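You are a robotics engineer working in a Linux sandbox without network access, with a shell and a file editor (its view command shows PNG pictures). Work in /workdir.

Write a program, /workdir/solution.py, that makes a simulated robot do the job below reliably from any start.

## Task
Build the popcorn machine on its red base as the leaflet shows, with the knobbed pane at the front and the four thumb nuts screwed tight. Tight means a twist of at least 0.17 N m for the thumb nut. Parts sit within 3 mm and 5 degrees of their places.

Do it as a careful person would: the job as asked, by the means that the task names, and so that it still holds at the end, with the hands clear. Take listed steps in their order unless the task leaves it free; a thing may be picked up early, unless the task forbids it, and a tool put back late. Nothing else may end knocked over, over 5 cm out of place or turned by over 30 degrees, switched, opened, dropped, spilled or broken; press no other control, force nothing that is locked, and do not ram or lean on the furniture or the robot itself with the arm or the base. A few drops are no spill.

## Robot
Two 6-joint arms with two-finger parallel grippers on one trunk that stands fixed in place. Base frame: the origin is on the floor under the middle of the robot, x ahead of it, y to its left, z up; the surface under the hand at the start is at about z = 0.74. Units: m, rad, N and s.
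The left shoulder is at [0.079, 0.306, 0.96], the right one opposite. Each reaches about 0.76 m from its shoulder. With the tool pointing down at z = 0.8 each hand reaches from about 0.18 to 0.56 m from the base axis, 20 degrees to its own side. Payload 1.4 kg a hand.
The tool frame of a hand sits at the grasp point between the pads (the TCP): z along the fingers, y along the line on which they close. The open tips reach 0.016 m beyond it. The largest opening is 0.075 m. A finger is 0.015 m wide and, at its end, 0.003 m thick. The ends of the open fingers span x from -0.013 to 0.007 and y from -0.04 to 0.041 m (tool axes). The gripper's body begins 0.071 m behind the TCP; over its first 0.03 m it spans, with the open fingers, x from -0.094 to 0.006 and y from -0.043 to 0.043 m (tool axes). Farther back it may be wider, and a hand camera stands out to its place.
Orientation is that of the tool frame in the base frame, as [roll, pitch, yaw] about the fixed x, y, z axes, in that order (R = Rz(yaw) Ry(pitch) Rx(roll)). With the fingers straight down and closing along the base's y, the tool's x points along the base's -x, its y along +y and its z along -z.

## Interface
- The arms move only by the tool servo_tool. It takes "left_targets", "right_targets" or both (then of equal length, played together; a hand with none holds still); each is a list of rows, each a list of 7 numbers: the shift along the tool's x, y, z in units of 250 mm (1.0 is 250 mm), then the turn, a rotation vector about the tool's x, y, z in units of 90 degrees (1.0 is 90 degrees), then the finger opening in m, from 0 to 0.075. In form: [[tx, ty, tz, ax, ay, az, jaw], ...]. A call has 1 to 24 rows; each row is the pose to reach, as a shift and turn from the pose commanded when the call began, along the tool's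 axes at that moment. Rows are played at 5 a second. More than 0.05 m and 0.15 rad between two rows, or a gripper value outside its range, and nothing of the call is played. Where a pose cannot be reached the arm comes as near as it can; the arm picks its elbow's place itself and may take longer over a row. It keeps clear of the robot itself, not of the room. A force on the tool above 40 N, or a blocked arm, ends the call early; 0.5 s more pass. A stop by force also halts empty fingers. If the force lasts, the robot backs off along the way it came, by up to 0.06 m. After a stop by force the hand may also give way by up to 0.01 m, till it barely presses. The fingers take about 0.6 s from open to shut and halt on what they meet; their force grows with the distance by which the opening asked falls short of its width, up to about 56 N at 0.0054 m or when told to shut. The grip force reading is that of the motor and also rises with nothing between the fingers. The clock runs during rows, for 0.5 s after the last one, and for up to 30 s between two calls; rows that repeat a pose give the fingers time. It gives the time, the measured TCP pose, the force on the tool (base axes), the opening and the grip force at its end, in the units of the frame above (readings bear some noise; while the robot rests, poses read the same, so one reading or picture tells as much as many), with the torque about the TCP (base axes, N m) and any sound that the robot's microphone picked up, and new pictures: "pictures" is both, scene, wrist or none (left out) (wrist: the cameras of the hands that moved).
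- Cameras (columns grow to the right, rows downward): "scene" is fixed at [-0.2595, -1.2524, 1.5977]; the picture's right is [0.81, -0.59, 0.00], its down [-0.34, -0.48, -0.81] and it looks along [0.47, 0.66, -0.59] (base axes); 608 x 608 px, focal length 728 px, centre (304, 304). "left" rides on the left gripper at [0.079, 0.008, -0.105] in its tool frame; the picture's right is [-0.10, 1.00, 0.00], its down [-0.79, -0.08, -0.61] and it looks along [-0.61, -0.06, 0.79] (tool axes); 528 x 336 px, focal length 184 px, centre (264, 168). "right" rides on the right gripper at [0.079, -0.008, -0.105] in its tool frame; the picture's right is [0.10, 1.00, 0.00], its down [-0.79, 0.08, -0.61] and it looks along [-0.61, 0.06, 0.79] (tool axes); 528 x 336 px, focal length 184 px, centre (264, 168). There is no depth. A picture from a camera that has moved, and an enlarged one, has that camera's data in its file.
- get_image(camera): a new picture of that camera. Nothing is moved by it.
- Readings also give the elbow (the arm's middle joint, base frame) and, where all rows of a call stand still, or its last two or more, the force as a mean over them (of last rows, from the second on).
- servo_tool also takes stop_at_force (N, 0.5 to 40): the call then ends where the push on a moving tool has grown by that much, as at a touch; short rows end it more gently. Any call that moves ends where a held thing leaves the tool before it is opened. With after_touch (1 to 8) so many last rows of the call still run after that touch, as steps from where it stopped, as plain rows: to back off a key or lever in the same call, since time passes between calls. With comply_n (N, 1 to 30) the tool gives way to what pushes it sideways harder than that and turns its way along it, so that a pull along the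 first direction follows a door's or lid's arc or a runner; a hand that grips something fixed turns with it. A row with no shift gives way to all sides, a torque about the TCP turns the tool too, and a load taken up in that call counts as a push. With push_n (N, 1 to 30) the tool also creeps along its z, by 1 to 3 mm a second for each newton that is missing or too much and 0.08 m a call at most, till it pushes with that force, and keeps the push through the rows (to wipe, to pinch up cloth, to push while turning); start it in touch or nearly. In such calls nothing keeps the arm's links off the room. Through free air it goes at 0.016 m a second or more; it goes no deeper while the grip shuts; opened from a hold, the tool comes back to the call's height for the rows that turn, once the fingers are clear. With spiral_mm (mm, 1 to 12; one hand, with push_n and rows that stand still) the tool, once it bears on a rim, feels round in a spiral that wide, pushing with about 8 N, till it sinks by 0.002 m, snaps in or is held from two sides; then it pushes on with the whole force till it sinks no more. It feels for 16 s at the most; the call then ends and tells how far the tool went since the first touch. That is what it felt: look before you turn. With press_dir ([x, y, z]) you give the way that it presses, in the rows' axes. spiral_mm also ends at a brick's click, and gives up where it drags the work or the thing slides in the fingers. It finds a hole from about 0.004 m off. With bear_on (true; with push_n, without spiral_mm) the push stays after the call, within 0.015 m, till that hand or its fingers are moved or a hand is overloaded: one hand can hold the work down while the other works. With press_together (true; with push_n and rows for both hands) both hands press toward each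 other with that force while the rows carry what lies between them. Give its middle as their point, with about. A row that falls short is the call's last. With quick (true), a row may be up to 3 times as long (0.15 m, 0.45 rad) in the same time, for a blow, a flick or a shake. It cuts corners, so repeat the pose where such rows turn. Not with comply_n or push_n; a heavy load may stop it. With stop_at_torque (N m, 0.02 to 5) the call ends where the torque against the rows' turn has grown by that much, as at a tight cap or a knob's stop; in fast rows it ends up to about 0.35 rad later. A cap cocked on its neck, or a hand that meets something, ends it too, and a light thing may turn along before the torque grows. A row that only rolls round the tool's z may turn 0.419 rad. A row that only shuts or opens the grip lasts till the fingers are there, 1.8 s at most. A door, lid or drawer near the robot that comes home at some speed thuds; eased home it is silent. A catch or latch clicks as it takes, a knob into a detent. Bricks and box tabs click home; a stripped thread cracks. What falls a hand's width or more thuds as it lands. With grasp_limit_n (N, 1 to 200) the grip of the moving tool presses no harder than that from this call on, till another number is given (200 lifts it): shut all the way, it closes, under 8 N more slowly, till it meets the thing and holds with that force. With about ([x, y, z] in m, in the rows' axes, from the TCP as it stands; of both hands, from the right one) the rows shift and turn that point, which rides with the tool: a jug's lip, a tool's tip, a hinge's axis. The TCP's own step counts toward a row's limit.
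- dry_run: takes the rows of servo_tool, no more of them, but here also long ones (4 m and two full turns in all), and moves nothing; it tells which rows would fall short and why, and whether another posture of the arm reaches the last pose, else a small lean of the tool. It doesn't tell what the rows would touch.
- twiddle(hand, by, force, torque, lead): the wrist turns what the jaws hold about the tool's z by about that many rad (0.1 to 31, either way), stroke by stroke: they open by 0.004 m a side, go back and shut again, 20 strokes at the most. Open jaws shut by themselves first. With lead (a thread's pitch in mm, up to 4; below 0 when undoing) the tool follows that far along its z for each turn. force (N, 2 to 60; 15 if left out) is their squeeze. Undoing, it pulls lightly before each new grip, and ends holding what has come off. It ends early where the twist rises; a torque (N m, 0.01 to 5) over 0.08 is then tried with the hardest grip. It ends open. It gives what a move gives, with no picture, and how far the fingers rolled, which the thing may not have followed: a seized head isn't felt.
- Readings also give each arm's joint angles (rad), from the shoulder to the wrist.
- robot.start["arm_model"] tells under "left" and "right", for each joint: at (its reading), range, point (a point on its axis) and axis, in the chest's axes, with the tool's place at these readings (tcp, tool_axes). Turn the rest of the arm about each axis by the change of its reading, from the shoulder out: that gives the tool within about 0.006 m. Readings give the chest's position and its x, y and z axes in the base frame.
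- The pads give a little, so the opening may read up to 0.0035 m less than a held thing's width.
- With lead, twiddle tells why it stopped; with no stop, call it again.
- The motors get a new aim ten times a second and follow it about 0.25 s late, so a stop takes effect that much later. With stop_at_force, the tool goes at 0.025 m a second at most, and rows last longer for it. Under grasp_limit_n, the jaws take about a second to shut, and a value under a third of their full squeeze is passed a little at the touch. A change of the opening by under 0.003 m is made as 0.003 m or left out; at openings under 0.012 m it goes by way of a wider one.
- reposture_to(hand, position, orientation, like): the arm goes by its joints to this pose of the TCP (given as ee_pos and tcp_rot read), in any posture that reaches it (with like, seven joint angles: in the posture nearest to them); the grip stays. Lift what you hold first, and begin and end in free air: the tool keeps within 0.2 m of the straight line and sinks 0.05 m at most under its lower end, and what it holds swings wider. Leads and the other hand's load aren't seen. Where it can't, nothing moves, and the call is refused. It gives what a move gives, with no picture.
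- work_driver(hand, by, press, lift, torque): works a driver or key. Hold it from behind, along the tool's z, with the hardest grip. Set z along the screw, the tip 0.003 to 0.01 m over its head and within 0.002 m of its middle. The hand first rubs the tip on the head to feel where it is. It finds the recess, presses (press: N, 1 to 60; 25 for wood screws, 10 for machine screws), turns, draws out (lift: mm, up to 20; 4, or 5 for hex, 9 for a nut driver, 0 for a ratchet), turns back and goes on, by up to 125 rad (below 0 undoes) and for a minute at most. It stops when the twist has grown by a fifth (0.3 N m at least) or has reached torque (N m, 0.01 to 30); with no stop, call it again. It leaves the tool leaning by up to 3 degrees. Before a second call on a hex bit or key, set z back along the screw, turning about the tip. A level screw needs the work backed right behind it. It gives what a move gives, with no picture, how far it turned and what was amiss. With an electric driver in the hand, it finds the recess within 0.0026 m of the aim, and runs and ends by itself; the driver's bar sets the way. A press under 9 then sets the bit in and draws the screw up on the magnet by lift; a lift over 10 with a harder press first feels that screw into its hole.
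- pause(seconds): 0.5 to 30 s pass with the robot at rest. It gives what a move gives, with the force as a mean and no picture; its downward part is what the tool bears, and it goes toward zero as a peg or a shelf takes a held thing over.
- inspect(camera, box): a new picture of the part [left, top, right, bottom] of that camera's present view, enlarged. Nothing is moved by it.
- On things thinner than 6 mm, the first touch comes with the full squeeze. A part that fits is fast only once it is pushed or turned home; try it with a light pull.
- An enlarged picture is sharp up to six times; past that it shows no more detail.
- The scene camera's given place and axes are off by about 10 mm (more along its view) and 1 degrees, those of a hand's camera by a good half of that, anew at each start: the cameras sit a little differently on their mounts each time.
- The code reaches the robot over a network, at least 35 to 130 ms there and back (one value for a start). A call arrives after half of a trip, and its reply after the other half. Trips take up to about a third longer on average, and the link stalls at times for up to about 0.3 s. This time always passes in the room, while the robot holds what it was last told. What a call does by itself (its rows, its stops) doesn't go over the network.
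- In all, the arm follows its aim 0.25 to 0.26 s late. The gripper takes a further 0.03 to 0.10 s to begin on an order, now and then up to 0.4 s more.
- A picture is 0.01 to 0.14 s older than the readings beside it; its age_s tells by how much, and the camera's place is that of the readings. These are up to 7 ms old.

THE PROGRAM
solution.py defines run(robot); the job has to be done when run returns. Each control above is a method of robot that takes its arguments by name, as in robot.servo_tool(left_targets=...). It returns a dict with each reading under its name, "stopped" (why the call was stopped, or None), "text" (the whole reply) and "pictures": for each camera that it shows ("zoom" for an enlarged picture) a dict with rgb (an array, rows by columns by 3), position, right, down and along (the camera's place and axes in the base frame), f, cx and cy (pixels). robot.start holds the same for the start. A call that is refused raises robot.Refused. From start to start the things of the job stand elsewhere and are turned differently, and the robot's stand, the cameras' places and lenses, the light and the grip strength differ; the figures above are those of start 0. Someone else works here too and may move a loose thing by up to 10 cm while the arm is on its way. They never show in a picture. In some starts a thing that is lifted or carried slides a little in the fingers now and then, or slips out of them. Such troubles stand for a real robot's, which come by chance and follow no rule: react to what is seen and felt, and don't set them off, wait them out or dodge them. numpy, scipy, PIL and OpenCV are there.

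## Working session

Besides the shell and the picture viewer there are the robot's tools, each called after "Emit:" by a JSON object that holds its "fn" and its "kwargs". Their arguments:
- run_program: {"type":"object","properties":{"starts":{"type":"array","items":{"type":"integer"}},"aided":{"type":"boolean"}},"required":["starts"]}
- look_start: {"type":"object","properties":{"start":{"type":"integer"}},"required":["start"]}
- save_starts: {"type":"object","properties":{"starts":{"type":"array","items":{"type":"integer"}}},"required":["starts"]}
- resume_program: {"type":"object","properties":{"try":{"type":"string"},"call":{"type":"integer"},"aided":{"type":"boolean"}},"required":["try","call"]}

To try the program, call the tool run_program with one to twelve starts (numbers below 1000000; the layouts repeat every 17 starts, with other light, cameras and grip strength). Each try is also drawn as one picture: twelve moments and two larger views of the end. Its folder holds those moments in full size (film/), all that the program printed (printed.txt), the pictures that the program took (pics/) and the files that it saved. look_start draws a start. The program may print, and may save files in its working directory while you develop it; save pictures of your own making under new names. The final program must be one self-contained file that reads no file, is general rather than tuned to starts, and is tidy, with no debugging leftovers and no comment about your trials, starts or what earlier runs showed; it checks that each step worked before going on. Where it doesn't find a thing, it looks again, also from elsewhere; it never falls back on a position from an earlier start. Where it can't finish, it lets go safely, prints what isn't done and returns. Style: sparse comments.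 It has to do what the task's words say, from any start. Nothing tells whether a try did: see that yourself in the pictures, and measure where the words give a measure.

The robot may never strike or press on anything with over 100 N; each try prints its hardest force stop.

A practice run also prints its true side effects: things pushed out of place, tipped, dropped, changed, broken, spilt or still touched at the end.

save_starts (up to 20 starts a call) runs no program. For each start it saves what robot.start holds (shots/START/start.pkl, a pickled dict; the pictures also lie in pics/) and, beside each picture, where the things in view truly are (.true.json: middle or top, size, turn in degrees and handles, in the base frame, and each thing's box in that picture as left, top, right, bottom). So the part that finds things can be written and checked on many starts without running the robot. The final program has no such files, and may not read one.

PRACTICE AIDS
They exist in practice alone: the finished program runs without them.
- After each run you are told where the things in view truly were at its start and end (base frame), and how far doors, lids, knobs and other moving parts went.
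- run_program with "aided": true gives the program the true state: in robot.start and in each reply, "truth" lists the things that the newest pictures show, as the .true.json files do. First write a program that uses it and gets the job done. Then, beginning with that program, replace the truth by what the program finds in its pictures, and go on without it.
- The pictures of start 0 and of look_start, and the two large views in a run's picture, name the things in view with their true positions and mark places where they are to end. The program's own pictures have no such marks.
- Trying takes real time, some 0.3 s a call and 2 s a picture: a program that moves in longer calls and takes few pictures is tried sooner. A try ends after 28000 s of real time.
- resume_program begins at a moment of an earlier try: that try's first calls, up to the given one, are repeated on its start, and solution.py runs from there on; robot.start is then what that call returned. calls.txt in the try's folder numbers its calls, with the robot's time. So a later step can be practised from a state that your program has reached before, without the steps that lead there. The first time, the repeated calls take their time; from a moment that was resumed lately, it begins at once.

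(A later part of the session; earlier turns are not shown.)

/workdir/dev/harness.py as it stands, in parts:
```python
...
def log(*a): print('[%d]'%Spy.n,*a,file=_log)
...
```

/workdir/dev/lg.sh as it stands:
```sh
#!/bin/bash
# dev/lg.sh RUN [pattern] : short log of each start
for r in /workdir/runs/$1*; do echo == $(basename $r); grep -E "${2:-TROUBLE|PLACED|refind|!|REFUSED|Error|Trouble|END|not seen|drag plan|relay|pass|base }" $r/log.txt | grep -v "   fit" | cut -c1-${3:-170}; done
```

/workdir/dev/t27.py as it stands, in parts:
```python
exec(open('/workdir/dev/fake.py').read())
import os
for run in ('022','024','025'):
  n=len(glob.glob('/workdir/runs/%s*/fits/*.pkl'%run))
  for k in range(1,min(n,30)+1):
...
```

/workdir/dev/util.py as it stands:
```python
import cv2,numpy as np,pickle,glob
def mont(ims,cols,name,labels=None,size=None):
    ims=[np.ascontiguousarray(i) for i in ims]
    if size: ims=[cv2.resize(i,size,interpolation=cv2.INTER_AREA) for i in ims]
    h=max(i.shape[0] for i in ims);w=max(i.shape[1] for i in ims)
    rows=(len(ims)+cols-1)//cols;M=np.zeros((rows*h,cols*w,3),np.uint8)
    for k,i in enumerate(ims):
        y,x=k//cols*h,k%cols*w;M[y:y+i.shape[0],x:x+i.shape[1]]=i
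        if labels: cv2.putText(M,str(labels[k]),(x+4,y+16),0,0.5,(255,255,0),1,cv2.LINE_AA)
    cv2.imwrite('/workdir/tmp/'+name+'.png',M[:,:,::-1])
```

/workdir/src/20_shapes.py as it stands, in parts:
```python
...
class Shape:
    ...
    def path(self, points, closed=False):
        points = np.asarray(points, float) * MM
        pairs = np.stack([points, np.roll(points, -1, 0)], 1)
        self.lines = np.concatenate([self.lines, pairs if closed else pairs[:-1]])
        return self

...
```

Emit:
{"fn": "run_program", "kwargs": {"starts": [1,2,4,7], "aided": true}}

```text
start 1: the program ran to its end; ended at 889 s after 556 calls; force stops 1, the hardest at 40 N; side effects: pm post2 is still touched; picture: runs/027_start1/film.png
truly, at the start (base frame, m): popcorn machine base middle [0.485, -0.112, 0.792], turned 149.0 degrees; steel pan middle [0.335, -0.521, 0.75], turned 7.0 degrees; heater ring middle [0.303, -0.344, 0.751], turned -150.0 degrees; popping pot middle [0.589, -0.314, 0.764], turned -160.0 degrees; brass stirrer middle [0.299, -0.143, 0.757], turned -88.0 degrees; popping pot lid middle [0.442, -0.314, 0.755], turned -61.0 degrees; corner post middle [0.39, 0.255, 0.833], turned -90.0 degrees; corner post middle [0.45, 0.255, 0.833], turned -90.0 degrees; corner post middle [0.51, 0.255, 0.833], turned -90.0 degrees; corner post middle [0.57, 0.255, 0.833], turned -90.0 degrees; wide pane middle [0.58, 0.1, 0.809], turned -90.0 degrees; narrow pane middle [0.53, 0.1, 0.809], turned -90.0 degrees; narrow pane middle [0.48, 0.1, 0.809], turned -90.0 degrees; serving pane middle [0.424, 0.1, 0.809], turned -90.0 degrees; machine roof middle [0.552, -0.49, 0.754], turned -174.0 degrees; popcorn sign middle [0.38, 0.1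, 0.784], turned -90.0 degrees
truly, at the end (base frame, m): popcorn machine base middle [0.398, -0.135, 0.792], turned 152.0 degrees; steel pan middle [0.396, -0.138, 0.796], turned -28.0 degrees; heater ring middle [0.396, -0.138, 0.8], turned -100.0 degrees; popping pot middle [0.396, -0.137, 0.835], turned -136.0 degrees; brass stirrer middle [0.397, -0.146, 0.832], turned -82.0 degrees; popping pot lid middle [0.395, -0.138, 0.868], turned -28.0 degrees; corner post middle [0.497, -0.117, 0.849], turned -118.0 degrees; corner post middle [0.356, -0.043, 0.849], turned -118.0 degrees; corner post middle [0.508, 0.255, 0.871], turned -90.0 degrees; corner post middle [0.57, 0.255, 0.833], turned -90.0 degrees; wide pane middle [0.58, 0.1, 0.809], turned -90.0 degrees; narrow pane middle [0.53, 0.1, 0.809], turned -90.0 degrees; narrow pane middle [0.48, 0.1, 0.809], turned -90.0 degrees; serving pane middle [0.424, 0.1, 0.809], turned -90.0 degrees; machine roof middle [0.552, -0.49, 0.754], turned -174.0 degrees; popcorn sign middle [0.38, 0.1, 0.784], turned -90.0 degrees

start 2: the program ran to its end; ended at 654 s after 399 calls; force stops 0; side effects: none; picture: runs/027_start2/film.png
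truly, at the start (base frame, m): popcorn machine base middle [0.422, -0.211, 0.792], turned -91.0 degrees; steel pan middle [0.286, -0.591, 0.75], turned -84.0 degrees; heater ring middle [0.267, -0.468, 0.751], turned -114.0 degrees; popping pot middle [0.552, -0.384, 0.764], turned -71.0 degrees; brass stirrer middle [0.255, -0.311, 0.757], turned -132.0 degrees; popping pot lid middle [0.401, -0.384, 0.755], turned -96.0 degrees; corner post middle [0.34, 0.155, 0.833], turned -90.0 degrees; corner post middle [0.4, 0.155, 0.833], turned -90.0 degrees; corner post middle [0.46, 0.155, 0.833], turned -90.0 degrees; corner post middle [0.52, 0.155, 0.833], turned -90.0 degrees; wide pane middle [0.53, 0.0, 0.809], turned -90.0 degrees; narrow pane middle [0.48, 0.0, 0.809], turned -90.0 degrees; narrow pane middle [0.43, 0.0, 0.809], turned -90.0 degrees; serving pane middle [0.374, 0.0, 0.809], turned -90.0 degrees; machine roof middle [0.491, -0.642, 0.754], turned 146.0 degrees; popcorn sign middle [0.33, 0.0, 0.784], turned -90.0 degrees
truly, at the end (base frame, m): popcorn machine base middle [0.422, -0.211, 0.792], turned -91.0 degrees; steel pan middle [0.424, -0.212, 0.796], turned 89.0 degrees; heater ring middle [0.426, -0.211, 0.8], turned -38.0 degrees; popping pot middle [0.425, -0.211, 0.835], turned -44.0 degrees; popping pot lid middle [0.425, -0.211, 0.868], turned -67.0 degrees; corner post middle [0.34, 0.155, 0.833], turned -90.0 degrees; corner post middle [0.4, 0.155, 0.833], turned -90.0 degrees; corner post middle [0.46, 0.155, 0.833], turned -90.0 degrees; corner post middle [0.52, 0.155, 0.833], turned -90.0 degrees; wide pane middle [0.53, 0.0, 0.809], turned -90.0 degrees; narrow pane middle [0.48, 0.0, 0.809], turned -90.0 degrees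; narrow pane middle [0.43, 0.0, 0.809], turned -90.0 degrees; serving pane middle [0.374, 0.0, 0.809], turned -90.0 degrees; machine roof middle [0.491, -0.642, 0.754], turned 146.0 degrees; popcorn sign middle [0.33, 0.0, 0.784], turned -90.0 degrees; kernel cup middle [0.291, -0.144, 0.761], turned -13.0 degrees

start 4: the program ran to its end; ended at 1046 s after 667 calls; force stops 0; side effects: none; picture: runs/027_start4/film.png
truly, at the start (base frame, m): popcorn machine base middle [0.503, -0.163, 0.792], turned -96.0 degrees; steel pan middle [0.323, -0.629, 0.75], turned -106.0 degrees; heater ring middle [0.371, -0.458, 0.751], turned 147.0 degrees; popping pot middle [0.591, -0.363, 0.764], turned 174.0 degrees; brass stirrer middle [0.31, -0.366, 0.757], turned -7.0 degrees; popping pot lid middle [0.448, -0.352, 0.755], turned -86.0 degrees; corner post middle [0.39, 0.205, 0.833], turned -90.0 degrees; corner post middle [0.45, 0.205, 0.833], turned -90.0 degrees; corner post middle [0.51, 0.205, 0.833], turned -90.0 degrees; corner post middle [0.57, 0.205, 0.833], turned -90.0 degrees; wide pane middle [0.58, 0.05, 0.809], turned -90.0 degrees; narrow pane middle [0.53, 0.05, 0.809], turned -90.0 degrees; narrow pane middle [0.48, 0.05, 0.809], turned -90.0 degrees; serving pane middle [0.424, 0.05, 0.809], turned -90.0 degrees; machine roof middle [0.512, -0.578, 0.754], turned 88.0 degrees; popcorn sign middle [0.38, 0.05, 0.784], turned -90.0 degrees
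truly, at the end (base frame, m): popcorn machine base middle [0.446, -0.3, 0.792], turned -139.0 degrees; steel pan middle [0.448, -0.302, 0.796], turned 41.0 degrees; popping pot middle [0.449, -0.303, 0.835], turned 146.0 degrees; popping pot lid middle [0.449, -0.304, 0.868], turned -91.0 degrees; corner post middle [0.551, -0.3, 0.849], turned -139.0 degrees; corner post middle [0.466, -0.201, 0.849], turned -140.0 degrees; corner post middle [0.43, -0.404, 0.849], turned 131.0 degrees; wide pane middle [0.58, 0.05, 0.809], turned -90.0 degrees; narrow pane middle [0.53, 0.05, 0.809], turned -90.0 degrees; narrow pane middle [0.48, 0.05, 0.809], turned -90.0 degrees; serving pane middle [0.424, 0.05, 0.809], turned -90.0 degrees; machine roof middle [0.512, -0.578, 0.754], turned 88.0 degrees; popcorn sign middle [0.38, 0.05, 0.784], turned -90.0 degrees; kernel cup middle [0.324, -0.178, 0.761], turned 101.0 degrees; thumb nut middle [0.31, 0.164, 0.748], turned -26.0 degrees; thumb nut middle [0.296, 0.111, 0.748], turned 0.0 degrees

start 7: the program ran to its end; ended at 1166 s after 789 calls; force stops 0; side effects: none; picture: runs/027_start7/film.png
truly, at the start (base frame, m): popcorn machine base middle [0.574, -0.171, 0.792], turned -108.0 degrees; steel pan middle [0.383, -0.592, 0.75], turned 5.0 degrees; heater ring middle [0.351, -0.47, 0.751], turned -53.0 degrees; popping pot middle [0.685, -0.371, 0.764], turned -122.0 degrees; brass stirrer middle [0.353, -0.232, 0.757], turned 79.0 degrees; popping pot lid middle [0.488, -0.381, 0.755], turned -95.0 degrees; corner post middle [0.44, 0.205, 0.833], turned -90.0 degrees; corner post middle [0.5, 0.205, 0.833], turned -90.0 degrees; corner post middle [0.56, 0.205, 0.833],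 turned -90.0 degrees; corner post middle [0.62, 0.205, 0.833], turned -90.0 degrees; wide pane middle [0.63, 0.05, 0.809], turned -90.0 degrees; narrow pane middle [0.58, 0.05, 0.809], turned -90.0 degrees; narrow pane middle [0.53, 0.05, 0.809], turned -90.0 degrees; serving pane middle [0.474, 0.05, 0.809], turned -90.0 degrees; machine roof middle [0.618, -0.587, 0.754], turned 108.0 degrees; popcorn sign middle [0.43, 0.05, 0.784], turned -90.0 degrees
truly, at the end (base frame, m): popcorn machine base middle [0.413, -0.439, 0.792], turned -160.0 degrees; steel pan middle [0.415, -0.44, 0.796], turned 20.0 degrees; heater ring middle [0.415, -0.441, 0.8], turned -63.0 degrees; popping pot middle [0.415, -0.442, 0.835], turned -152.0 degrees; popping pot lid middle [0.415, -0.443, 0.868], turned -119.0 degrees; corner post middle [0.512, -0.475, 0.849], turned -160.0 degrees; corner post middle [0.467, -0.353, 0.849], turned -160.0 degrees; corner post middle [0.362, -0.53, 0.849], turned 110.0 degrees; corner post middle [0.317, -0.408, 0.849], turned 110.0 degrees; wide pane middle [0.63, 0.05, 0.809], turned -90.0 degrees; narrow pane middle [0.58, 0.05, 0.809], turned -90.0 degrees; narrow pane middle [0.53, 0.05, 0.809], turned -90.0 degrees; serving pane middle [0.474, 0.05, 0.809], turned -90.0 degrees; machine roof middle [0.618, -0.587, 0.754], turned 108.0 degrees; popcorn sign middle [0.43, 0.05, 0.784], turned -90.0 degrees; kernel cup middle [0.344, -0.086, 0.761], turned 116.0 degrees
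```

```bash
cd /workdir; dev/lg.sh 027
```

```text
== 027_start1
[90] TROUBLE the pan is not where it was
[136] PLACED pan [-0.   1.  -0.1  3.9  2.   1.2] 0.39
[191] PLACED heater [-0.5  1.1  0.1 -7.8 23.6 -3.2] 0.5
[227] PLACED pot [ 0.1 -0.3  0.1 -0.7 -1.  -7.3] 0.15
[239] not seen in hand
[242] not seen in hand
[247] TROUBLE the stirrer is not where it was
[253] not seen in hand
[264] TROUBLE the stirrer is not where it was
[270] not seen in hand
[276] TROUBLE the stirrer is not where it was
[282] not seen in hand
[287] TROUBLE the stirrer is not where it was
[293] not seen in hand
[323] PLACED stirrer [-0.3  0.4  0.2 -0.8  9.9  3. ] 0.21
[357] PLACED lid [ 0.3  0.2 -0.8  1.2  1.8  4.7] 0.52
[358] drag plan 1.5 [ 370.9 -159.2  788.7] 0.14605845333371725 [('pane rack', np.float64(16.0)), ('knobbed pane', np.float64(23.0)), ('cup', np.float64(-20.0))]
[358] relay cup right 0.74 [ 329.1 -476.3  738.5] [ 0.  0. 39.] [ 0.1  0.2 -1. ]
[369] TROUBLE the cup is not where it was
[374] drag plan 1.46 [ 366.3 -159.2  788.7] 0.1571183403531562 [('pane rack', np.float64(16.0)), ('knobbed pane', np.float64(23.0)), ('cup', np.float64(-17.0))]
[374] relay cup right 0.73 [ 346.2 -451.8  738.5] [ 0.  0. 39.] [ 0.1  0.1 -1. ]
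[395]   ! servo_tool {'stopped': 'stopped in row 5 (right hand): the force on the tool passed its limit at 40 N (the readings are from after the stop); the commanded pose
[395] TROUBLE the right arm is held back
[396] drag plan 1.54 [ 366.2 -145.5  787.8] 0.12737966543144186 [('pane rack', np.float64(10.0)), ('knobbed pane', np.float64(18.0))]
[414]   ! servo_tool {'right hand out of reach, approached as far as the arm can': "row 1 (row 1: the arm would meet the robot's body; short by 0.014 m and 0.035 rad)"}
[415]   ! servo_tool {'right hand out of reach, approached as far as the arm can': "row 1 (row 1: the arm would meet the robot's body; short by 0.025 m and 0.087 rad)"}
[417]   ! servo_tool {'right hand out of reach, approached as far as the arm can': "row 1 (row 1: the arm would meet the robot's body; short by 0.011 m and 0.017 rad)"}
[419] base [ 394.4 -136.7  785.9] 0.7326320124704644 [  28.2    8.8   -2.    -1.2    8.3 -134. ]
[419] relay post left 1.27 [284.8 -23.  738.5] [  0.   0. 130.] [-0.  -0.3 -0.9]
[478] PLACED post [ -0.3  -0.4  -1.6   0.8  -0.8 -15.8] 0.99
[479] relay post left 1.16 [285.6 -25.4 738.5] [  0.   0. 130.] [-0.  -0.3 -0.9]
[514] TROUBLE no view for the left arm
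[540] PLACED post [-0.   0.3 -0.6 -0.2 -0.   4.6] 0.35
[541] relay post left 1.3 [ 273.1 -241.5  738.5] [  0.   0. 130.] [-0.  -0.6 -0.8]
[556] TROUBLE no free way for the left arm
[556] relay post left 0.89 [ 288.5 -238.5  738.5] [  0.   0. 130.] [-0.  -0.6 -0.8]
[556] TROUBLE no free way for the left arm
[556] relay post left 0.93 [ 273.9 -239.6  738.5] [  0.   0. 130.] [-0.  -0.6 -0.8]
[556] TROUBLE no free way for the left arm
[556] relay post left 0.93 [279.6 -28.9 738.5] [  0.   0. 130.] [-0.  -0.6 -0.8]
[556] TROUBLE no free way for the left arm
[556] relay post left 0.97 [ 309.1 -239.5  738.5] [  0.   0. 130.] [-0.  -0.6 -0.8]
[556] TROUBLE no free way for the left arm
[556] relay post left 0.88 [ 275.7 -237.3  738.5] [  0.   0. 130.] [-0.  -0.6 -0.8]
[556] TROUBLE no free way for the left arm
[556] relay post left 0.95 [ 278.9 -233.2  738.5] [  0.   0. 130.] [-0.  -0.6 -0.8]
[556] TROUBLE no free way for the left arm
[556] relay post left 1.03 [ 303.3 -226.5  738.5] [  0.   0. 130.] [-0.  -0.6 -0.8]
[556] TROUBLE no free way for the left arm
    self.relay(thing, *plan[1:])
  File "solution.py", line 1609, in relay
    raise Trouble('no free way for the %s arm' % arm.name)
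<run_path>.Trouble: no free way for the left arm
== 027_start2
[122] PLACED pan [ 0.3 -0.8 -0.3 -2.2 -1.8 -1.7] 0.38
[158] PLACED heater [-0.2  0.5  0.6 19.7 -3.8 10.3] 0.4
[201] PLACED pot [ 0.9  0.4  0.1  2.8  0.5 -1.4] 0.42
[215] not seen in hand
[219] not seen in hand
[247] PLACED stirrer [  -0.    -0.2    0.5    5.4    3.9 -117.4] 0.32
[282] PLACED lid [ 0.1  0.5 -0.7 -0.3 -0.8 14.4] 0.43
[283] drag plan 1.54 [ 393.7 -239.6  787.8] 0.42667306944409233 [('pane rack', np.float64(29.0)), ('cup', np.float64(23.0))]
[283] relay cup right 0.75 [ 304.9 -504.9  738.5] [ 0.  0. 39.] [ 0.2  0.1 -1. ]
[294] TROUBLE the cup is not where it was
[299] drag plan 1.23 [ 384.8 -363.2  787.8] 0.28148798887232984 [('pane rack', np.float64(29.0)), ('cup', np.float64(23.0))]
[299] relay cup right 0.74 [ 257.1 -572.7  738.5] [ 0.  0. 39.] [ 0.2  0.1 -1. ]
[311] TROUBLE the cup is not where it was
[316] drag plan 1.27 [ 390.4 -332.8  787.8] 0.25893369653936293 [('pane rack', np.float64(29.0)), ('cup', np.float64(23.0))]
[316] relay cup right 0.75 [ 263.3 -559.1  738.5] [ 0.  0. 39.] [ 0.2  0.1 -1. ]
[325] TROUBLE the cup is not where it was
[330] drag plan 1.23 [ 398.9 -322.6  787.8] 0.10698252967050181 [('pane rack', np.float64(29.0)), ('cup', np.float64(19.0))]
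[330] relay cup right 0.74 [ 284.8 -547.5  738.5] [ 0.  0. 39.] [ 0.2  0.1 -1. ]
[339] TROUBLE the cup is not where it was
[344] drag plan 1.34 [ 388.7 -252.4  787.8] 0.25784978325380625 [('pane rack', np.float64(29.0)), ('cup', np.float64(19.0))]
[344] relay cup right 0.75 [ 268.3 -564.4  738.5] [ 0.  0. 39.] [ 0.2  0.1 -1. ]
[353] TROUBLE the cup is not where it was
[358] drag plan 1.3 [ 395.6 -319.9  787.8] 0.175397674692509 [('pane rack', np.float64(29.0)), ('cup', np.float64(23.0))]
[358] relay cup right 0.75 [ 253.6 -595.6  738.5] [ 0.  0. 39.] [ 0.2  0.1 -1. ]
[368] TROUBLE the cup is not where it was
[373] drag plan 1.31 [ 390.8 -237.6  787.8] 0.18445447295815542 [('pane rack', np.float64(29.0)), ('cup', np.float64(23.0))]
[373] relay cup right 0.74 [ 256.9 -560.3  738.5] [ 0.  0. 39.] [ 0.2  0.1 -1. ]
[385] TROUBLE the cup is not where it was
[390] drag plan 1.3 [ 394.4 -329.2  787.8] 0.18670452938307047 [('pane rack', np.float64(29.0)), ('cup', np.float64(19.0))]
[390] relay cup right 0.74 [ 279.5 -548.4  738.5] [ 0.  0. 39.] [ 0.2  0.1 -1. ]
[399] TROUBLE the cup is not where it was
    self.relay(thing, *plan[1:])
  File "solution.py", line 1608, in relay
== 027_start4
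[124] PLACED pan [-0.6 -0.3 -0.9 10.   8.9  6.3] 0.55
[158] PLACED heater [ 0.6 -0.2 -0.  25.7  3.6  8.7] 0.43
[201] PLACED pot [ 0.8 -0.   0.3  1.2  0.7  1.3] 0.35
[237] PLACED stirrer [ 0.9  0.5 -0.   4.9 -1.  11.5] 0.42
[272] PLACED lid [ 1.6  0.1 -1.   1.7 -6.5  3.5] 0.75
[273] drag plan 1.26 [ 423.5 -308.5  788. ] 0.3711451179326597 [('pane rack', np.float64(26.0))]
[298] base [ 432.2 -306.6  786.6] 0.5448656512849093 [ 8.7  1.8 -1.4 -2.5  2.1 -5.1]
[348] PLACED post [  0.2   0.4  -0.2  -0.   -3.2 -18.1] 0.3
[349] relay post left 1.12 [258.5 -95.7 738.5] [  0.   0. 130.] [-0.  -0.3 -0.9]
[406]   ! servo_tool {'stopped': 'stopped in row 2 (right hand): the arm was blocked; the commanded pose is now the measured one'}
[427] PLACED post [-0.8 -0.7 -0.9 -3.2 -1.4 48.7] 0.81
[428] relay post left 1.16 [280.5 -94.6 738.5] [  0.   0. 130.] [-0.  -0.3 -0.9]
[505] PLACED post [ 0.3  0.3 -0.5 -2.8 -3.2 -0.6] 0.3
[506] relay post left 1.2 [276.  -97.2 738.5] [  0.   0. 130.] [-0.  -0.5 -0.9]
[581] PLACED post [  0.8   0.2   0.1  -0.8  -0.4 -19.2] 0.34
[588] TROUBLE the narrow pane is not where it was
[599] TROUBLE the narrow pane is not where it was
[610] TROUBLE the narrow pane is not where it was
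[621] TROUBLE the narrow pane is not where it was
[632] TROUBLE the narrow pane is not where it was
[643] TROUBLE the narrow pane is not where it was
[656] TROUBLE the narrow pane is not where it was
[667] TROUBLE the narrow pane is not where it was
== 027_start7
[130] PLACED pan [-0.1 -0.6 -0.2  2.5  0.5 -0.9] 0.29
[167] PLACED heater [-0.3  1.  -0.1 19.   6.   3.1] 0.34
[207] PLACED pot [ 0.1 -0.7  0.  -4.4  1.4 -2.7] 0.26
[219] not seen in hand
[242] PLACED stirrer [ 0.1  0.8  0.4  5.3  0.3 15. ] 0.34
[286] PLACED lid [-0.1  0.9 -0.5  0.6  4.4 -3.3] 0.42
[287] drag plan 2.32 [ 397.4 -448.8  788. ] 0.7272792397486662 [('pane rack', np.float64(18.0)), ('roof', np.float64(18.0))]
[317] base [ 405.5 -449.6  787.5] 0.687867175645443 [  8.1  -0.8  -0.5  -4.7   3.  -15.8]
[317] relay post left 1.33 [ 387.1 -169.4  737.5] [  0.   0. 130.] [-0.  -0.6 -0.8]
[389] PLACED post [ 0.4  0.2 -0.5  4.5  1.3 -7.8] 0.33
[390] relay post left 1.2 [ 367.8 -177.7  737.5] [  0.   0. 130.] [-0.  -0.6 -0.8]
[459] PLACED post [-0.2  0.1 -0.7  1.2  1.3  4.1] 0.43
[460] relay post left 1.21 [ 358.9 -180.9  737.5] [  0.   0. 130.] [-0.  -0.6 -0.8]
[543] PLACED post [ 0.1  2.6 -2.2  0.  -2.4  8.5] 1.43
[543] TROUBLE the post does not sit right
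[593] PLACED post [ 0.   1.8 -2.6 -8.8 -5.2 17.5] 1.62
[593] TROUBLE the post does not sit right
[639] PLACED post [ 0.3  2.1 -0.9  3.2 -4.8  4. ] 0.85
[640] relay post left 1.28 [ 367.9 -220.1  737.5] [  0.   0. 130.] [-0.  -0.8 -0.6]
[709] PLACED post [ 0.3  1.2 -0.8 -0.3 -1.6 21.1] 0.62
[717] TROUBLE the narrow pane is not where it was
[726] TROUBLE the narrow pane is not where it was
[737] TROUBLE the narrow pane is not where it was
[747] TROUBLE the narrow pane is not where it was
[758] TROUBLE the narrow pane is not where it was
[768] TROUBLE the narrow pane is not where it was
[779] TROUBLE the narrow pane is not where it was
[789] TROUBLE the narrow pane is not where it was
```

```bash
cd /workdir && cat > dev/w.sh <<'E'
#!/bin/bash
# dev/w.sh RUNDIR from to : log lines between two calls
awk -v a=$2 -v b=$3 '{n=substr($1,2,length($1)-2)+0; if(substr($1,1,1)=="[" && n>=a && n<=b) print}' /workdir/runs/$1*/log.txt | cut -c1-${4:-150}
E
chmod +x dev/w.sh; echo cup; dev/w.sh 027_start2 283 299; echo pane; dev/w.sh 027_start7 710 726; echo stirrer; dev/w.sh 027_start1 228 253; echo stop; dev/w.sh 027_start1 374 420;  echo blocked; dev/w.sh 027_start4 396 412 | grep -v "fit\|sight"; head -c 600 runs/027_start2/calls.txt
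```

```text
cup
[283] TRUTH 4 [('pan', [1.0, -1.0, 6.0], 0), ('heater', [-0.0, 1.0, 10.0], 0), ('pot', [-0.0, -0.0, 45.0], 0), ('stirrer', [-5.0, -6.0, 42.0], 0), ('l
[283] drag plan 1.54 [ 393.7 -239.6  787.8] 0.42667306944409233 [('pane rack', np.float64(29.0)), ('cup', np.float64(23.0))]
[283] relay cup right 0.75 [ 304.9 -504.9  738.5] [ 0.  0. 39.] [ 0.2  0.1 -1. ]
[287]    fit 0287_94 cup/r 0.51 0.96 [ 0.1  1.9 -0.2  3.3 -4.   9.2]
[289]    fit 0289_95 cup/r 0.43 0.62 [-0.2  0.   0.8  0.8 -1.6 -0.3]
[294] TROUBLE the cup is not where it was
[298]    fit 0298_96 cup/r 0.65 0.96 [ 0.4  2.2 -0.2  4.3  0.4 17.1]
[299] drag plan 1.23 [ 384.8 -363.2  787.8] 0.28148798887232984 [('pane rack', np.float64(29.0)), ('cup', np.float64(23.0))]
[299] relay cup right 0.74 [ 257.1 -572.7  738.5] [ 0.  0. 39.] [ 0.2  0.1 -1. ]
pane
[710] TRUTH 8 [('pan', [-2.0, -1.0, 6.0], 0), ('heater', [-1.0, -0.0, 10.0], 0), ('pot', [-1.0, 1.0, 45.0], 0), ('stirrer', [-5.0, -6.0, 42.0], 0), ('
[710] STEP 9 ('narrow pane', (np.int64(-80), 0, 0), 1.5707963267948966, 130) 19:32:11
[710] direct narrow pane 1.48
[716]    fit 0716_261 narrow pane/r 0.50 0.05 [ -1.7 -18.9   2.   13.1  -4.1  -5. ]
[717] TROUBLE the narrow pane is not where it was
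[721]    fit 0721_262 narrow pane/l 0.70 1.00 [-0.8  0.3 -0.7  1.1 -0.6 -5.9]
[722] direct narrow pane 1.46
[725]    fit 0725_263 narrow pane/r 0.52 0.01 [-0.7 -0.8  0.   0.6 -2.4  5.5]
[726] TROUBLE the narrow pane is not where it was
stirrer
[228] TRUTH 2 [('pan', [-0.0, 1.0, 6.0], 0), ('heater', [-0.0, 1.0, 10.0], 0), ('pot', [1.0, -0.0, 45.0], 0)]
[228] STEP 3 ('stirrer', (0, 0, 24.6), 0, 30) 19:16:22
[228] direct stirrer 0.76
[233]    fit 0233_64 stirrer/r 0.51 0.96 [  2.2   1.2  -0.7   2.1  -1.5 -18.4]
[235]    fit 0235_65 stirrer/r 0.49 0.96 [ 0.1  0.  -0.1  1.1  0.7  1. ]
[239]    fit 0239_66 stirrer/r 0.28 0.81 [ -0.2  -0.2   0.6   4.3 -20.7   1.4]
[239] not seen in hand
[242]    fit 0242_67 stirrer/r 0.35 0.93 [  0.3  -1.1   0.4 -28.  -34.8  55.3]
[242] not seen in hand
[245]    fit 0245_68 stirrer/r 0.34 0.95 [ -2.1  -1.9   1.  -35.1  -9.3  33.2]
[245]    fit 0245_69 frame/r 0.83 0.96 [-0.4 -0.2 -1.3  3.5  2.4  1.6]
[247]    fit 0247_70 stirrer/l 0.36 0.84 [ -4.2  -2.5  -0.6 -51.9  98.    2.1]
[247]    fit 0247_71 frame/l 0.73 0.99 [-1.2 -1.3 -0.1 -2.9 -1.1 -3.1]
[247] TROUBLE the stirrer is not where it was
[249] direct stirrer 0.41
[253]    fit 0253_72 stirrer/r 0.26 0.84 [-0.6 -0.7  0.5 -5.4 -7.8  2.2]
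[253] not seen in hand
stop
[374] drag plan 1.46 [ 366.3 -159.2  788.7] 0.1571183403531562 [('pane rack', np.float64(16.0)), ('knobbed pane', np.float64(23.0)), ('cup', np.float6
[374] relay cup right 0.73 [ 346.2 -451.8  738.5] [ 0.  0. 39.] [ 0.1  0.1 -1. ]
[377]    fit 0377_131 cup/r 0.54 0.97 [ 0.9  0.1  0.2  1.3  0.3 11.5]
[379]    fit 0379_132 cup/r 0.49 0.92 [ 0.4  1.2  0.6  0.2 -0.  -0.3]
[383]    fit 0383_133 cup/r 0.42 0.79 [-0.1  1.2 -0.2  8.8 -3.1  0.1]
[385]    fit 0385_134 cup/r 0.45 0.72 [ 0.3  0.8 -0.3  6.4  5.8  0.1]
[393]    fit 0393_135 base/r 0.81 0.91 [ 1.7  2.9 -0.6  1.  -2.1  2.4]
[395]   ! servo_tool {'stopped': 'stopped in row 5 (right hand): the force on the tool passed its limit at 40 N (the readings are from after the stop)
[395] TROUBLE the right arm is held back
[396] drag plan 1.54 [ 366.2 -145.5  787.8] 0.12737966543144186 [('pane rack', np.float64(10.0)), ('knobbed pane', np.float64(18.0))]
[400]    fit 0400_136 base/r 0.79 0.89 [ 0.7 -1.1  0.1  0.5 -1.4 -4.4]
[403]    fit 0403_137 base/r 0.80 0.57 [-0.5  1.1 -0.4 -0.3 -0.7  0.8]
[407] drag 0 [0. 0. 0.] [ 0. -0. -2.  0.  0.  0.] 0.0074
[408] drag 1 [0.5 0.4 4. ] [  0.5   1.5  -1.7   8.6 -51.8  -9.9] 0.0078
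[409] drag 3 [-4.6 -3.9  7. ] [ -1.   -3.1  -1.   -3.4 -32.5 -10.3] 0.0078
[410] drag 6 [-7.4 -5.3  9. ] [-0.6 -6.2 -0.9 -7.2 -7.8 -6.5] 0.0074
[411] drag 9 [-7.  -3.9  9. ] [ -0.4  -4.8  -0.6  -4.8  -6.6 -12.8] 0.0074
[412] drag 13 [-7.6 -2.8  9. ] [  4.1  -2.3  -0.7  -7.   -6.  -24.4] 0.0074
[413] drag 17 [-8.5 -1.9  9. ] [  4.   -1.1  -0.6  -2.7  -0.8 -19.1] 0.0074
[414]   ! servo_tool {'right hand out of reach, approached as far as the arm can': "row 1 (row 1: the arm would meet the robot's body; short by 0.014 
[415]   ! servo_tool {'right hand out of reach, approached as far as the arm can': "row 1 (row 1: the arm would meet the robot's body; short by 0.025 
[417]   ! servo_tool {'right hand out of reach, approached as far as the arm can': "row 1 (row 1: the arm would meet the robot's body; short by 0.011 
[419]    fit 0419_138 base/r 0.82 0.87 [-1.9 -2.4 -2.  -0.7  8.3 -6.1]
[419] base [ 394.4 -136.7  785.9] 0.7326320124704644 [  28.2    8.8   -2.    -1.2    8.3 -134. ]
[419] CHECKPOINT drag time 661
[419] STEP 5 ('post', (np.int64(-80), np.int64(-65), -27), 0, 27) 19:23:34
[419] direct post 1.71
[419] relay post left 1.27 [284.8 -23.  738.5] [  0.   0. 130.] [-0.  -0.3 -0.9]
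blocked
[399] hover [  0.1  -1.5  -2.5  -5.    6.6 -35. ]
[404] hover [  0.5  -1.8  -1.3 -11.9  -3.1  47.1]
[406]   ! servo_tool {'stopped': 'stopped in row 2 (right hand): the arm was blocked; the commanded pose is now the measured one'}
[410] hover [  2.7   0.3  -3.8   3.8  -2.1 -50.7]
1 0.8 s reposture_to
2 3.6 s servo_tool
3 4.4 s reposture_to
4 7.3 s servo_tool
5 10.3 s servo_tool
6 10.4 s inspect
7 10.5 s inspect
8 12.3 s servo_tool
9 12.4 s inspect
10 12.6 s inspect
11 15.0 s servo_tool
12 15.1 s inspect
13 15.2 s inspect
14 17.1 s servo_tool
15 17.1 s inspect
16 17.3 s inspect
17 19.7 s servo_tool
18 19.8 s inspect
19 22.4 s servo_tool
20 22.6 s inspect
21 26.6 s servo_tool
22 28.7 s servo_tool
23 28.8 s inspect
24 28.9 s inspect
25 30.7 s servo_tool
26 30.8 s inspect
27 30.9 s inspect
28 33.1 s servo_tool
29 33.2 s inspect
30 33.4 s inspect
31 35.2 s servo_tool
32 35.
```

```bash
cd /workdir && cat > dev/m.py <<'E'
import sys,glob,cv2
sys.path.insert(0,'/workdir/dev')
from util import mont
ims=[];labels=[]
for k in sys.argv[1:]:
    if 's' in k or k[0]=='0': run=glob.glob('/workdir/runs/%s*'%k.replace('s','_start'))[0];continue
    one=k.endswith('a') or k.endswith('b');f=sorted(glob.glob(run+'/fits/*_%s.jpg'%k.rstrip('ab')))[0];im=cv2.imread(f)[...,::-1]
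    for i in (['ab'.index(k[-1])] if one else range(im.shape[1]//528)): ims.append(im[:,528*i:528*i+528]);labels.append(f.split('/')[-1][:-4])
mont(ims,3,'x',labels)
E
python dev/m.py 027s2 94 95 027s1 133 027s7 261 262 263 027s1 65 66 68b 70b 135 136
```

```text
(no output)
```

View /workdir/tmp/x.png

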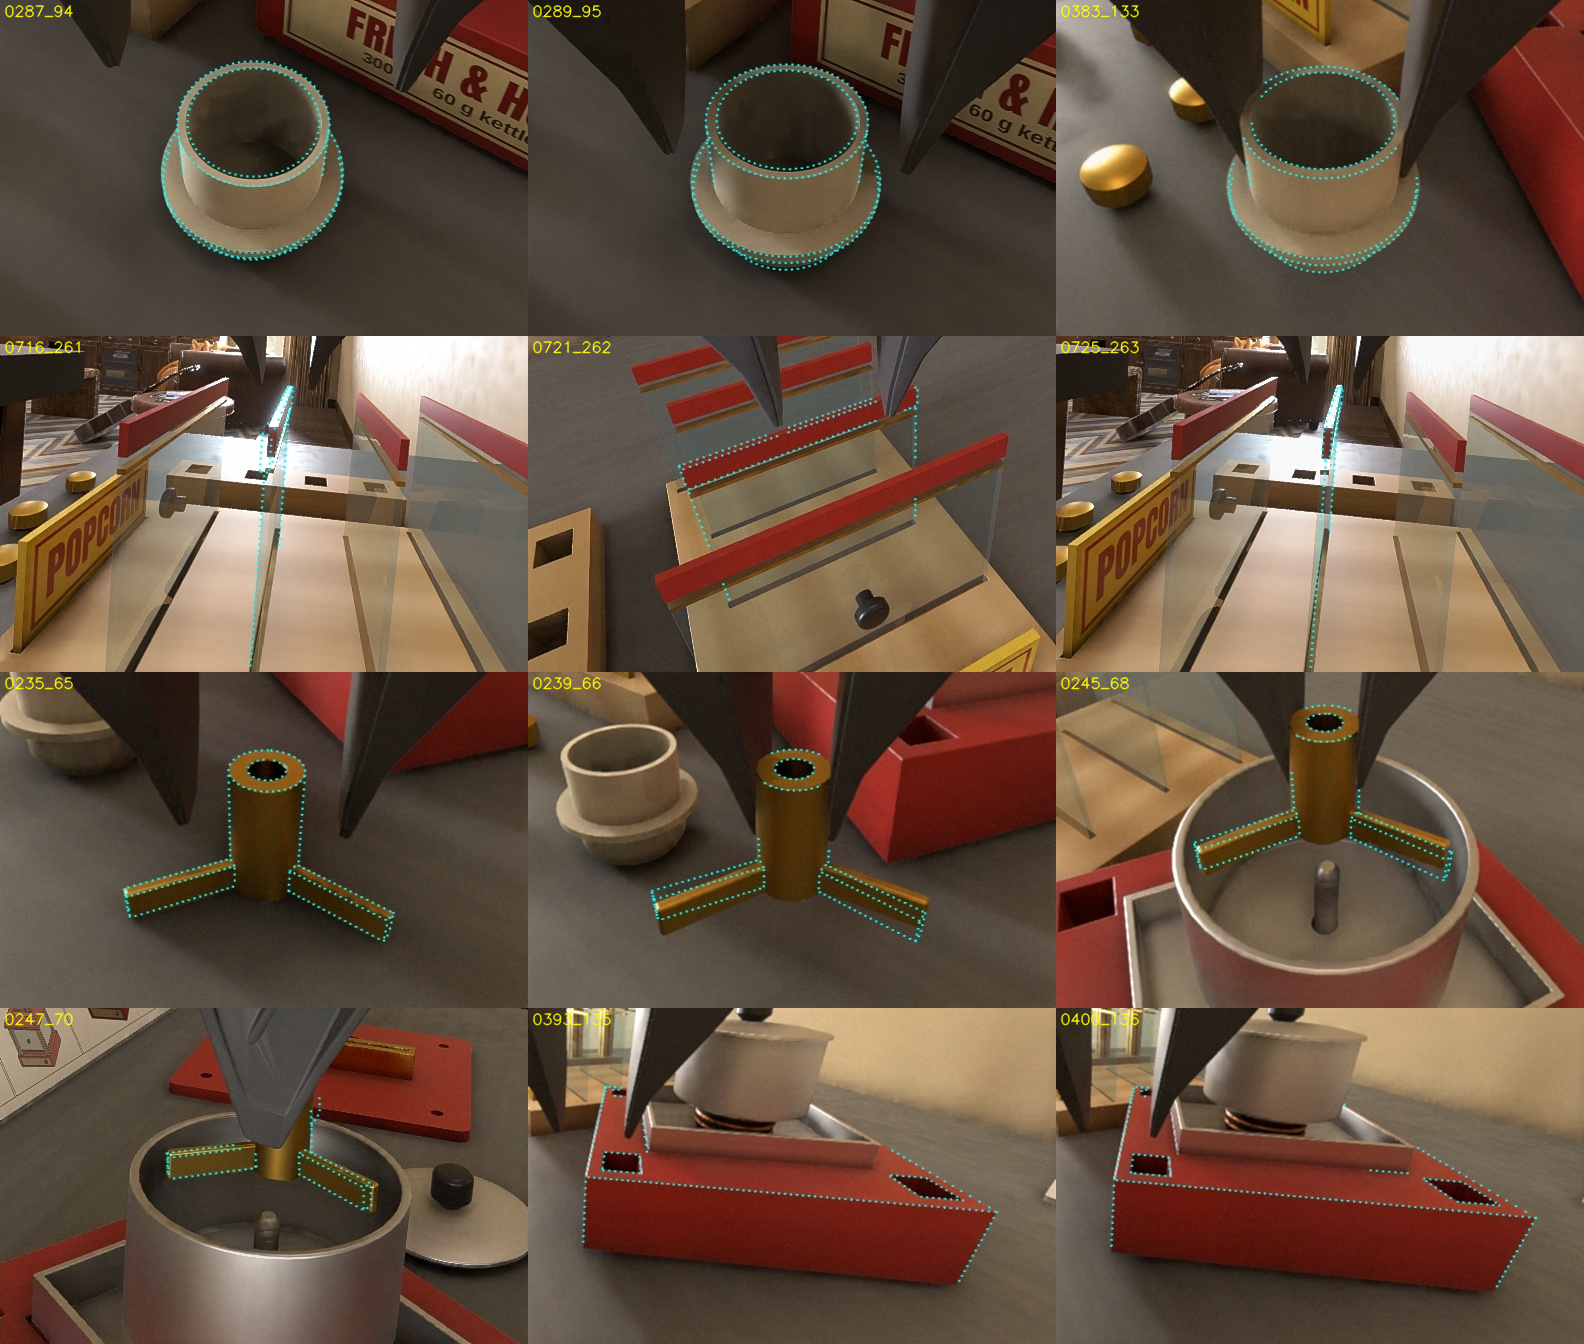

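```bash
cd /workdir && dev/w.sh 027_start4 385 427 130; grep -n "0543\|054[01]_" runs/027_start7/log.txt | cut -c1-120; ls runs/027_start1/film runs/027_start4/film | tr '\n' ' '; sed -n '393,396p' runs/027_start1/calls.txt
```

```text
[385]    fit 0385_120 post/r 0.76 0.88 [-0.2 -0.2  0.5  1.9 -4.5  0.4]
[389]    fit 0389_121 post/r 0.71 0.71 [-0.1 -0.  -0.1 -5.1  2.8 -0.5]
[392]    fit 0392_122 post/r 0.71 0.66 [-0.1  0.6 -1.4 -6.7  5.9 -1.6]
[392]    fit 0392_123 frame/r 0.85 0.85 [ 0.5  0.4 -2.2  3.9 -0.3 -1.1]
[394]    fit 0394_124 post/l 0.88 0.30 [  4.2  -4.5   1.3   3.4 -10.6  40.5]
[394]    fit 0394_125 frame/l 0.67 0.47 [ 0.4 -0.3  2.9 -5.9  0.7  5.4]
[394]    sight [-0.1  0.3 -0.   1.1 -0.  30.5] [ 0.3  0.5 -1.5  2.8 -1.  -1.5] [ 0.5 -0.7  2.3 -3.1  0.6  5.4]
[394] hover [-0.3 -1.3  1.7  2.3  3.2 32.7]
[397]    fit 0397_126 post/r 0.71 0.65 [-0.3  0.2  0.3 -2.3  1.3 -1.9]
[397]    fit 0397_127 frame/r 0.82 0.80 [-0.3 -0.4 -1.5  1.3 -0.8  1. ]
[399]    fit 0399_128 post/l 0.69 0.36 [ 2.5 -2.   1.1  3.5 -8.  -0.2]
[399]    fit 0399_129 frame/l 0.72 0.38 [ 0.9 -0.1  2.1 -4.1  2.4  3.8]
[399]    sight [ -0.1  -0.4   0.5   1.2  -6.6 -30.2] [-0.3 -0.4  0.8 -1.3  0.9  1. ] [ 0.7 -0.2  1.6 -2.2  1.   3.4]
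[399] hover [  0.1  -1.5  -2.5  -5.    6.6 -35. ]
[402]    fit 0402_130 post/r 0.72 0.66 [ 0.1  0.3 -0.5 -3.1  3.  -1.7]
[402]    fit 0402_131 frame/r 0.85 0.84 [ 0.1 -0.2 -1.4  2.4 -0.8  0.4]
[404]    fit 0404_132 post/l 0.84 0.37 [ 6.6 -5.  -1.5  2.7  3.4 73.6]
[404]    fit 0404_133 frame/l 0.70 0.43 [ 0.8  0.3  2.1 -4.8  1.9  4.5]
[404]    sight [-0.1  0.6 -0.1  3.5  6.3 50.1] [-0.1 -0.2  0.  -0.2 -1.1 -0.1] [ 1.1 -0.1  1.5 -1.5  2.   5.2]
[404] hover [  0.5  -1.8  -1.3 -11.9  -3.1  47.1]
[406]   ! servo_tool {'stopped': 'stopped in row 2 (right hand): the arm was blocked; the commanded pose is now the measured one'}
[408]    fit 0408_134 post/r 0.71 0.66 [-0.1  0.9  0.  -4.1  2.5 -2.5]
[408]    fit 0408_135 frame/r 0.76 0.82 [ 0.5  1.3 -0.8  2.1 -1.4  0.2]
[410]    fit 0410_136 post/l 0.67 0.52 [ 2.3 -2.3  1.   0.9 -4.5  1.8]
[410]    fit 0410_137 frame/l 0.67 0.47 [ 1.1 -0.8  2.  -5.2  1.9  4.3]
[410]    sight [ -0.1  -0.7   0.4  -2.5  -7.4 -54. ] [0.5 1.3 0.6 0.9 0.2 0.4] [ 0.8 -0.8  1.4 -3.2  1.1  3.8]
[410] hover [  2.7   0.3  -3.8   3.8  -2.1 -50.7]
[414]    fit 0414_138 post/r 0.70 0.68 [ 0.2  0.1 -1.1 -5.5  3.8 -0.6]
[414]    fit 0414_139 frame/r 0.82 0.80 [ 0.8 -0.5 -1.5  2.7 -1.   1.5]
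[416]    fit 0416_140 post/l 0.86 0.39 [ 6.1 -4.9 -0.4  2.6  4.1 69.7]
[416]    fit 0416_141 frame/l 0.70 0.39 [ 0.4 -0.1  2.6 -5.   2.2  3.4]
[416]    sight [ 0.2  0.7 -0.9 -0.   8.9 51.8] [ 0.6 -0.6 -0.5 -0.4  0.2  0.9] [ 0.7 -0.4  1.8 -1.7  1.9  4.5]
[416] hover [ 0.7 -1.9 -1.6 -6.6 -7.9 52.4]
[417]   landed [ 2.5  1.9 -2.2] [-0.7 -0.7  0. ] [ 0.4 -0.6 -4.1]
[418]   slid [-0.7 -1.7 -4. ]
[419]   straight [ -0.9  -0.1 -12.9  -0.1  -7.4  15.2]
[420]   sunk [-0.5  0.  -1.2  0.5  1.9 17. ]
[421]   sunk [ 0.2  0.  -1.1 -0.1 -3.2 15.1]
[425]    fit 0425_142 post/r 0.68 0.49 [-0.3  0.7 -0.1 -0.3  7.5 -9. ]
[425]    fit 0425_143 frame/r 0.82 0.85 [-0.8 -0.1 -1.   5.  -0.5 -0.3]
[427]    fit 0427_144 post/l 0.90 0.36 [ 4.  -3.  -0.1  9.9  3.7 40.4]
[427]    fit 0427_145 frame/l 0.68 0.33 [ 1.6 -0.3  1.9 -7.   3.6  1.8]
[427]    sight [-0.5  1.2  0.9  6.5  1.7 32.8] [-0.8 -0.1  0.3  3.   1.1 -0.8] [ 1.4 -0.6  1.2 -4.7  2.4  2.4]
[427] PLACED post [-0.8 -0.7 -0.9 -3.2 -1.4 48.7] 0.81
[427] CHECKPOINT 6 time 606
341:[541]    fit 0541_185 post/r 0.78 0.42 [ 1.1  0.1 -0.4  4.5  6.2 15.9]
342:[541]    fit 0541_186 frame/r 0.71 0.84 [ 0.1  0.1  0.9 -9.4  4.   1.1]
343:[543]    fit 0543_187 post/l 0.75 0.23 [ -4.5  -4.3  -0.    5.4  -2.5 -50.5]
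344:[543]    fit 0543_188 frame/l 0.74 0.65 [-4.8  2.6 -0.4  2.5 -4.2 -4.3]
runs/027_start1/film: 00_0s.png 01_42s.png 02_70s.png 03_111s.png 04_191s.png 05_231s.png 06_324s.png 07_396s.png 08_547s.png 09_739s.png 10_793s.png 11_889s.png  runs/027_start4/film: 00_0s.png 01_40s.png 02_93s.png 03_158s.png 04_220s.png 05_295s.png 06_417s.png 07_559s.png 08_689s.png 09_767s.png 10_932s.png 11_1046s.png 393 628.7 s inspect
394 629.9 s servo_tool
395 631.5 s servo_tool
396 632.9 s servo_tool
```

```bash
cd /workdir && python dev/m.py 027s4 132 133 130 027s7 185a 186a 187 188
```

```text
(no output)
```

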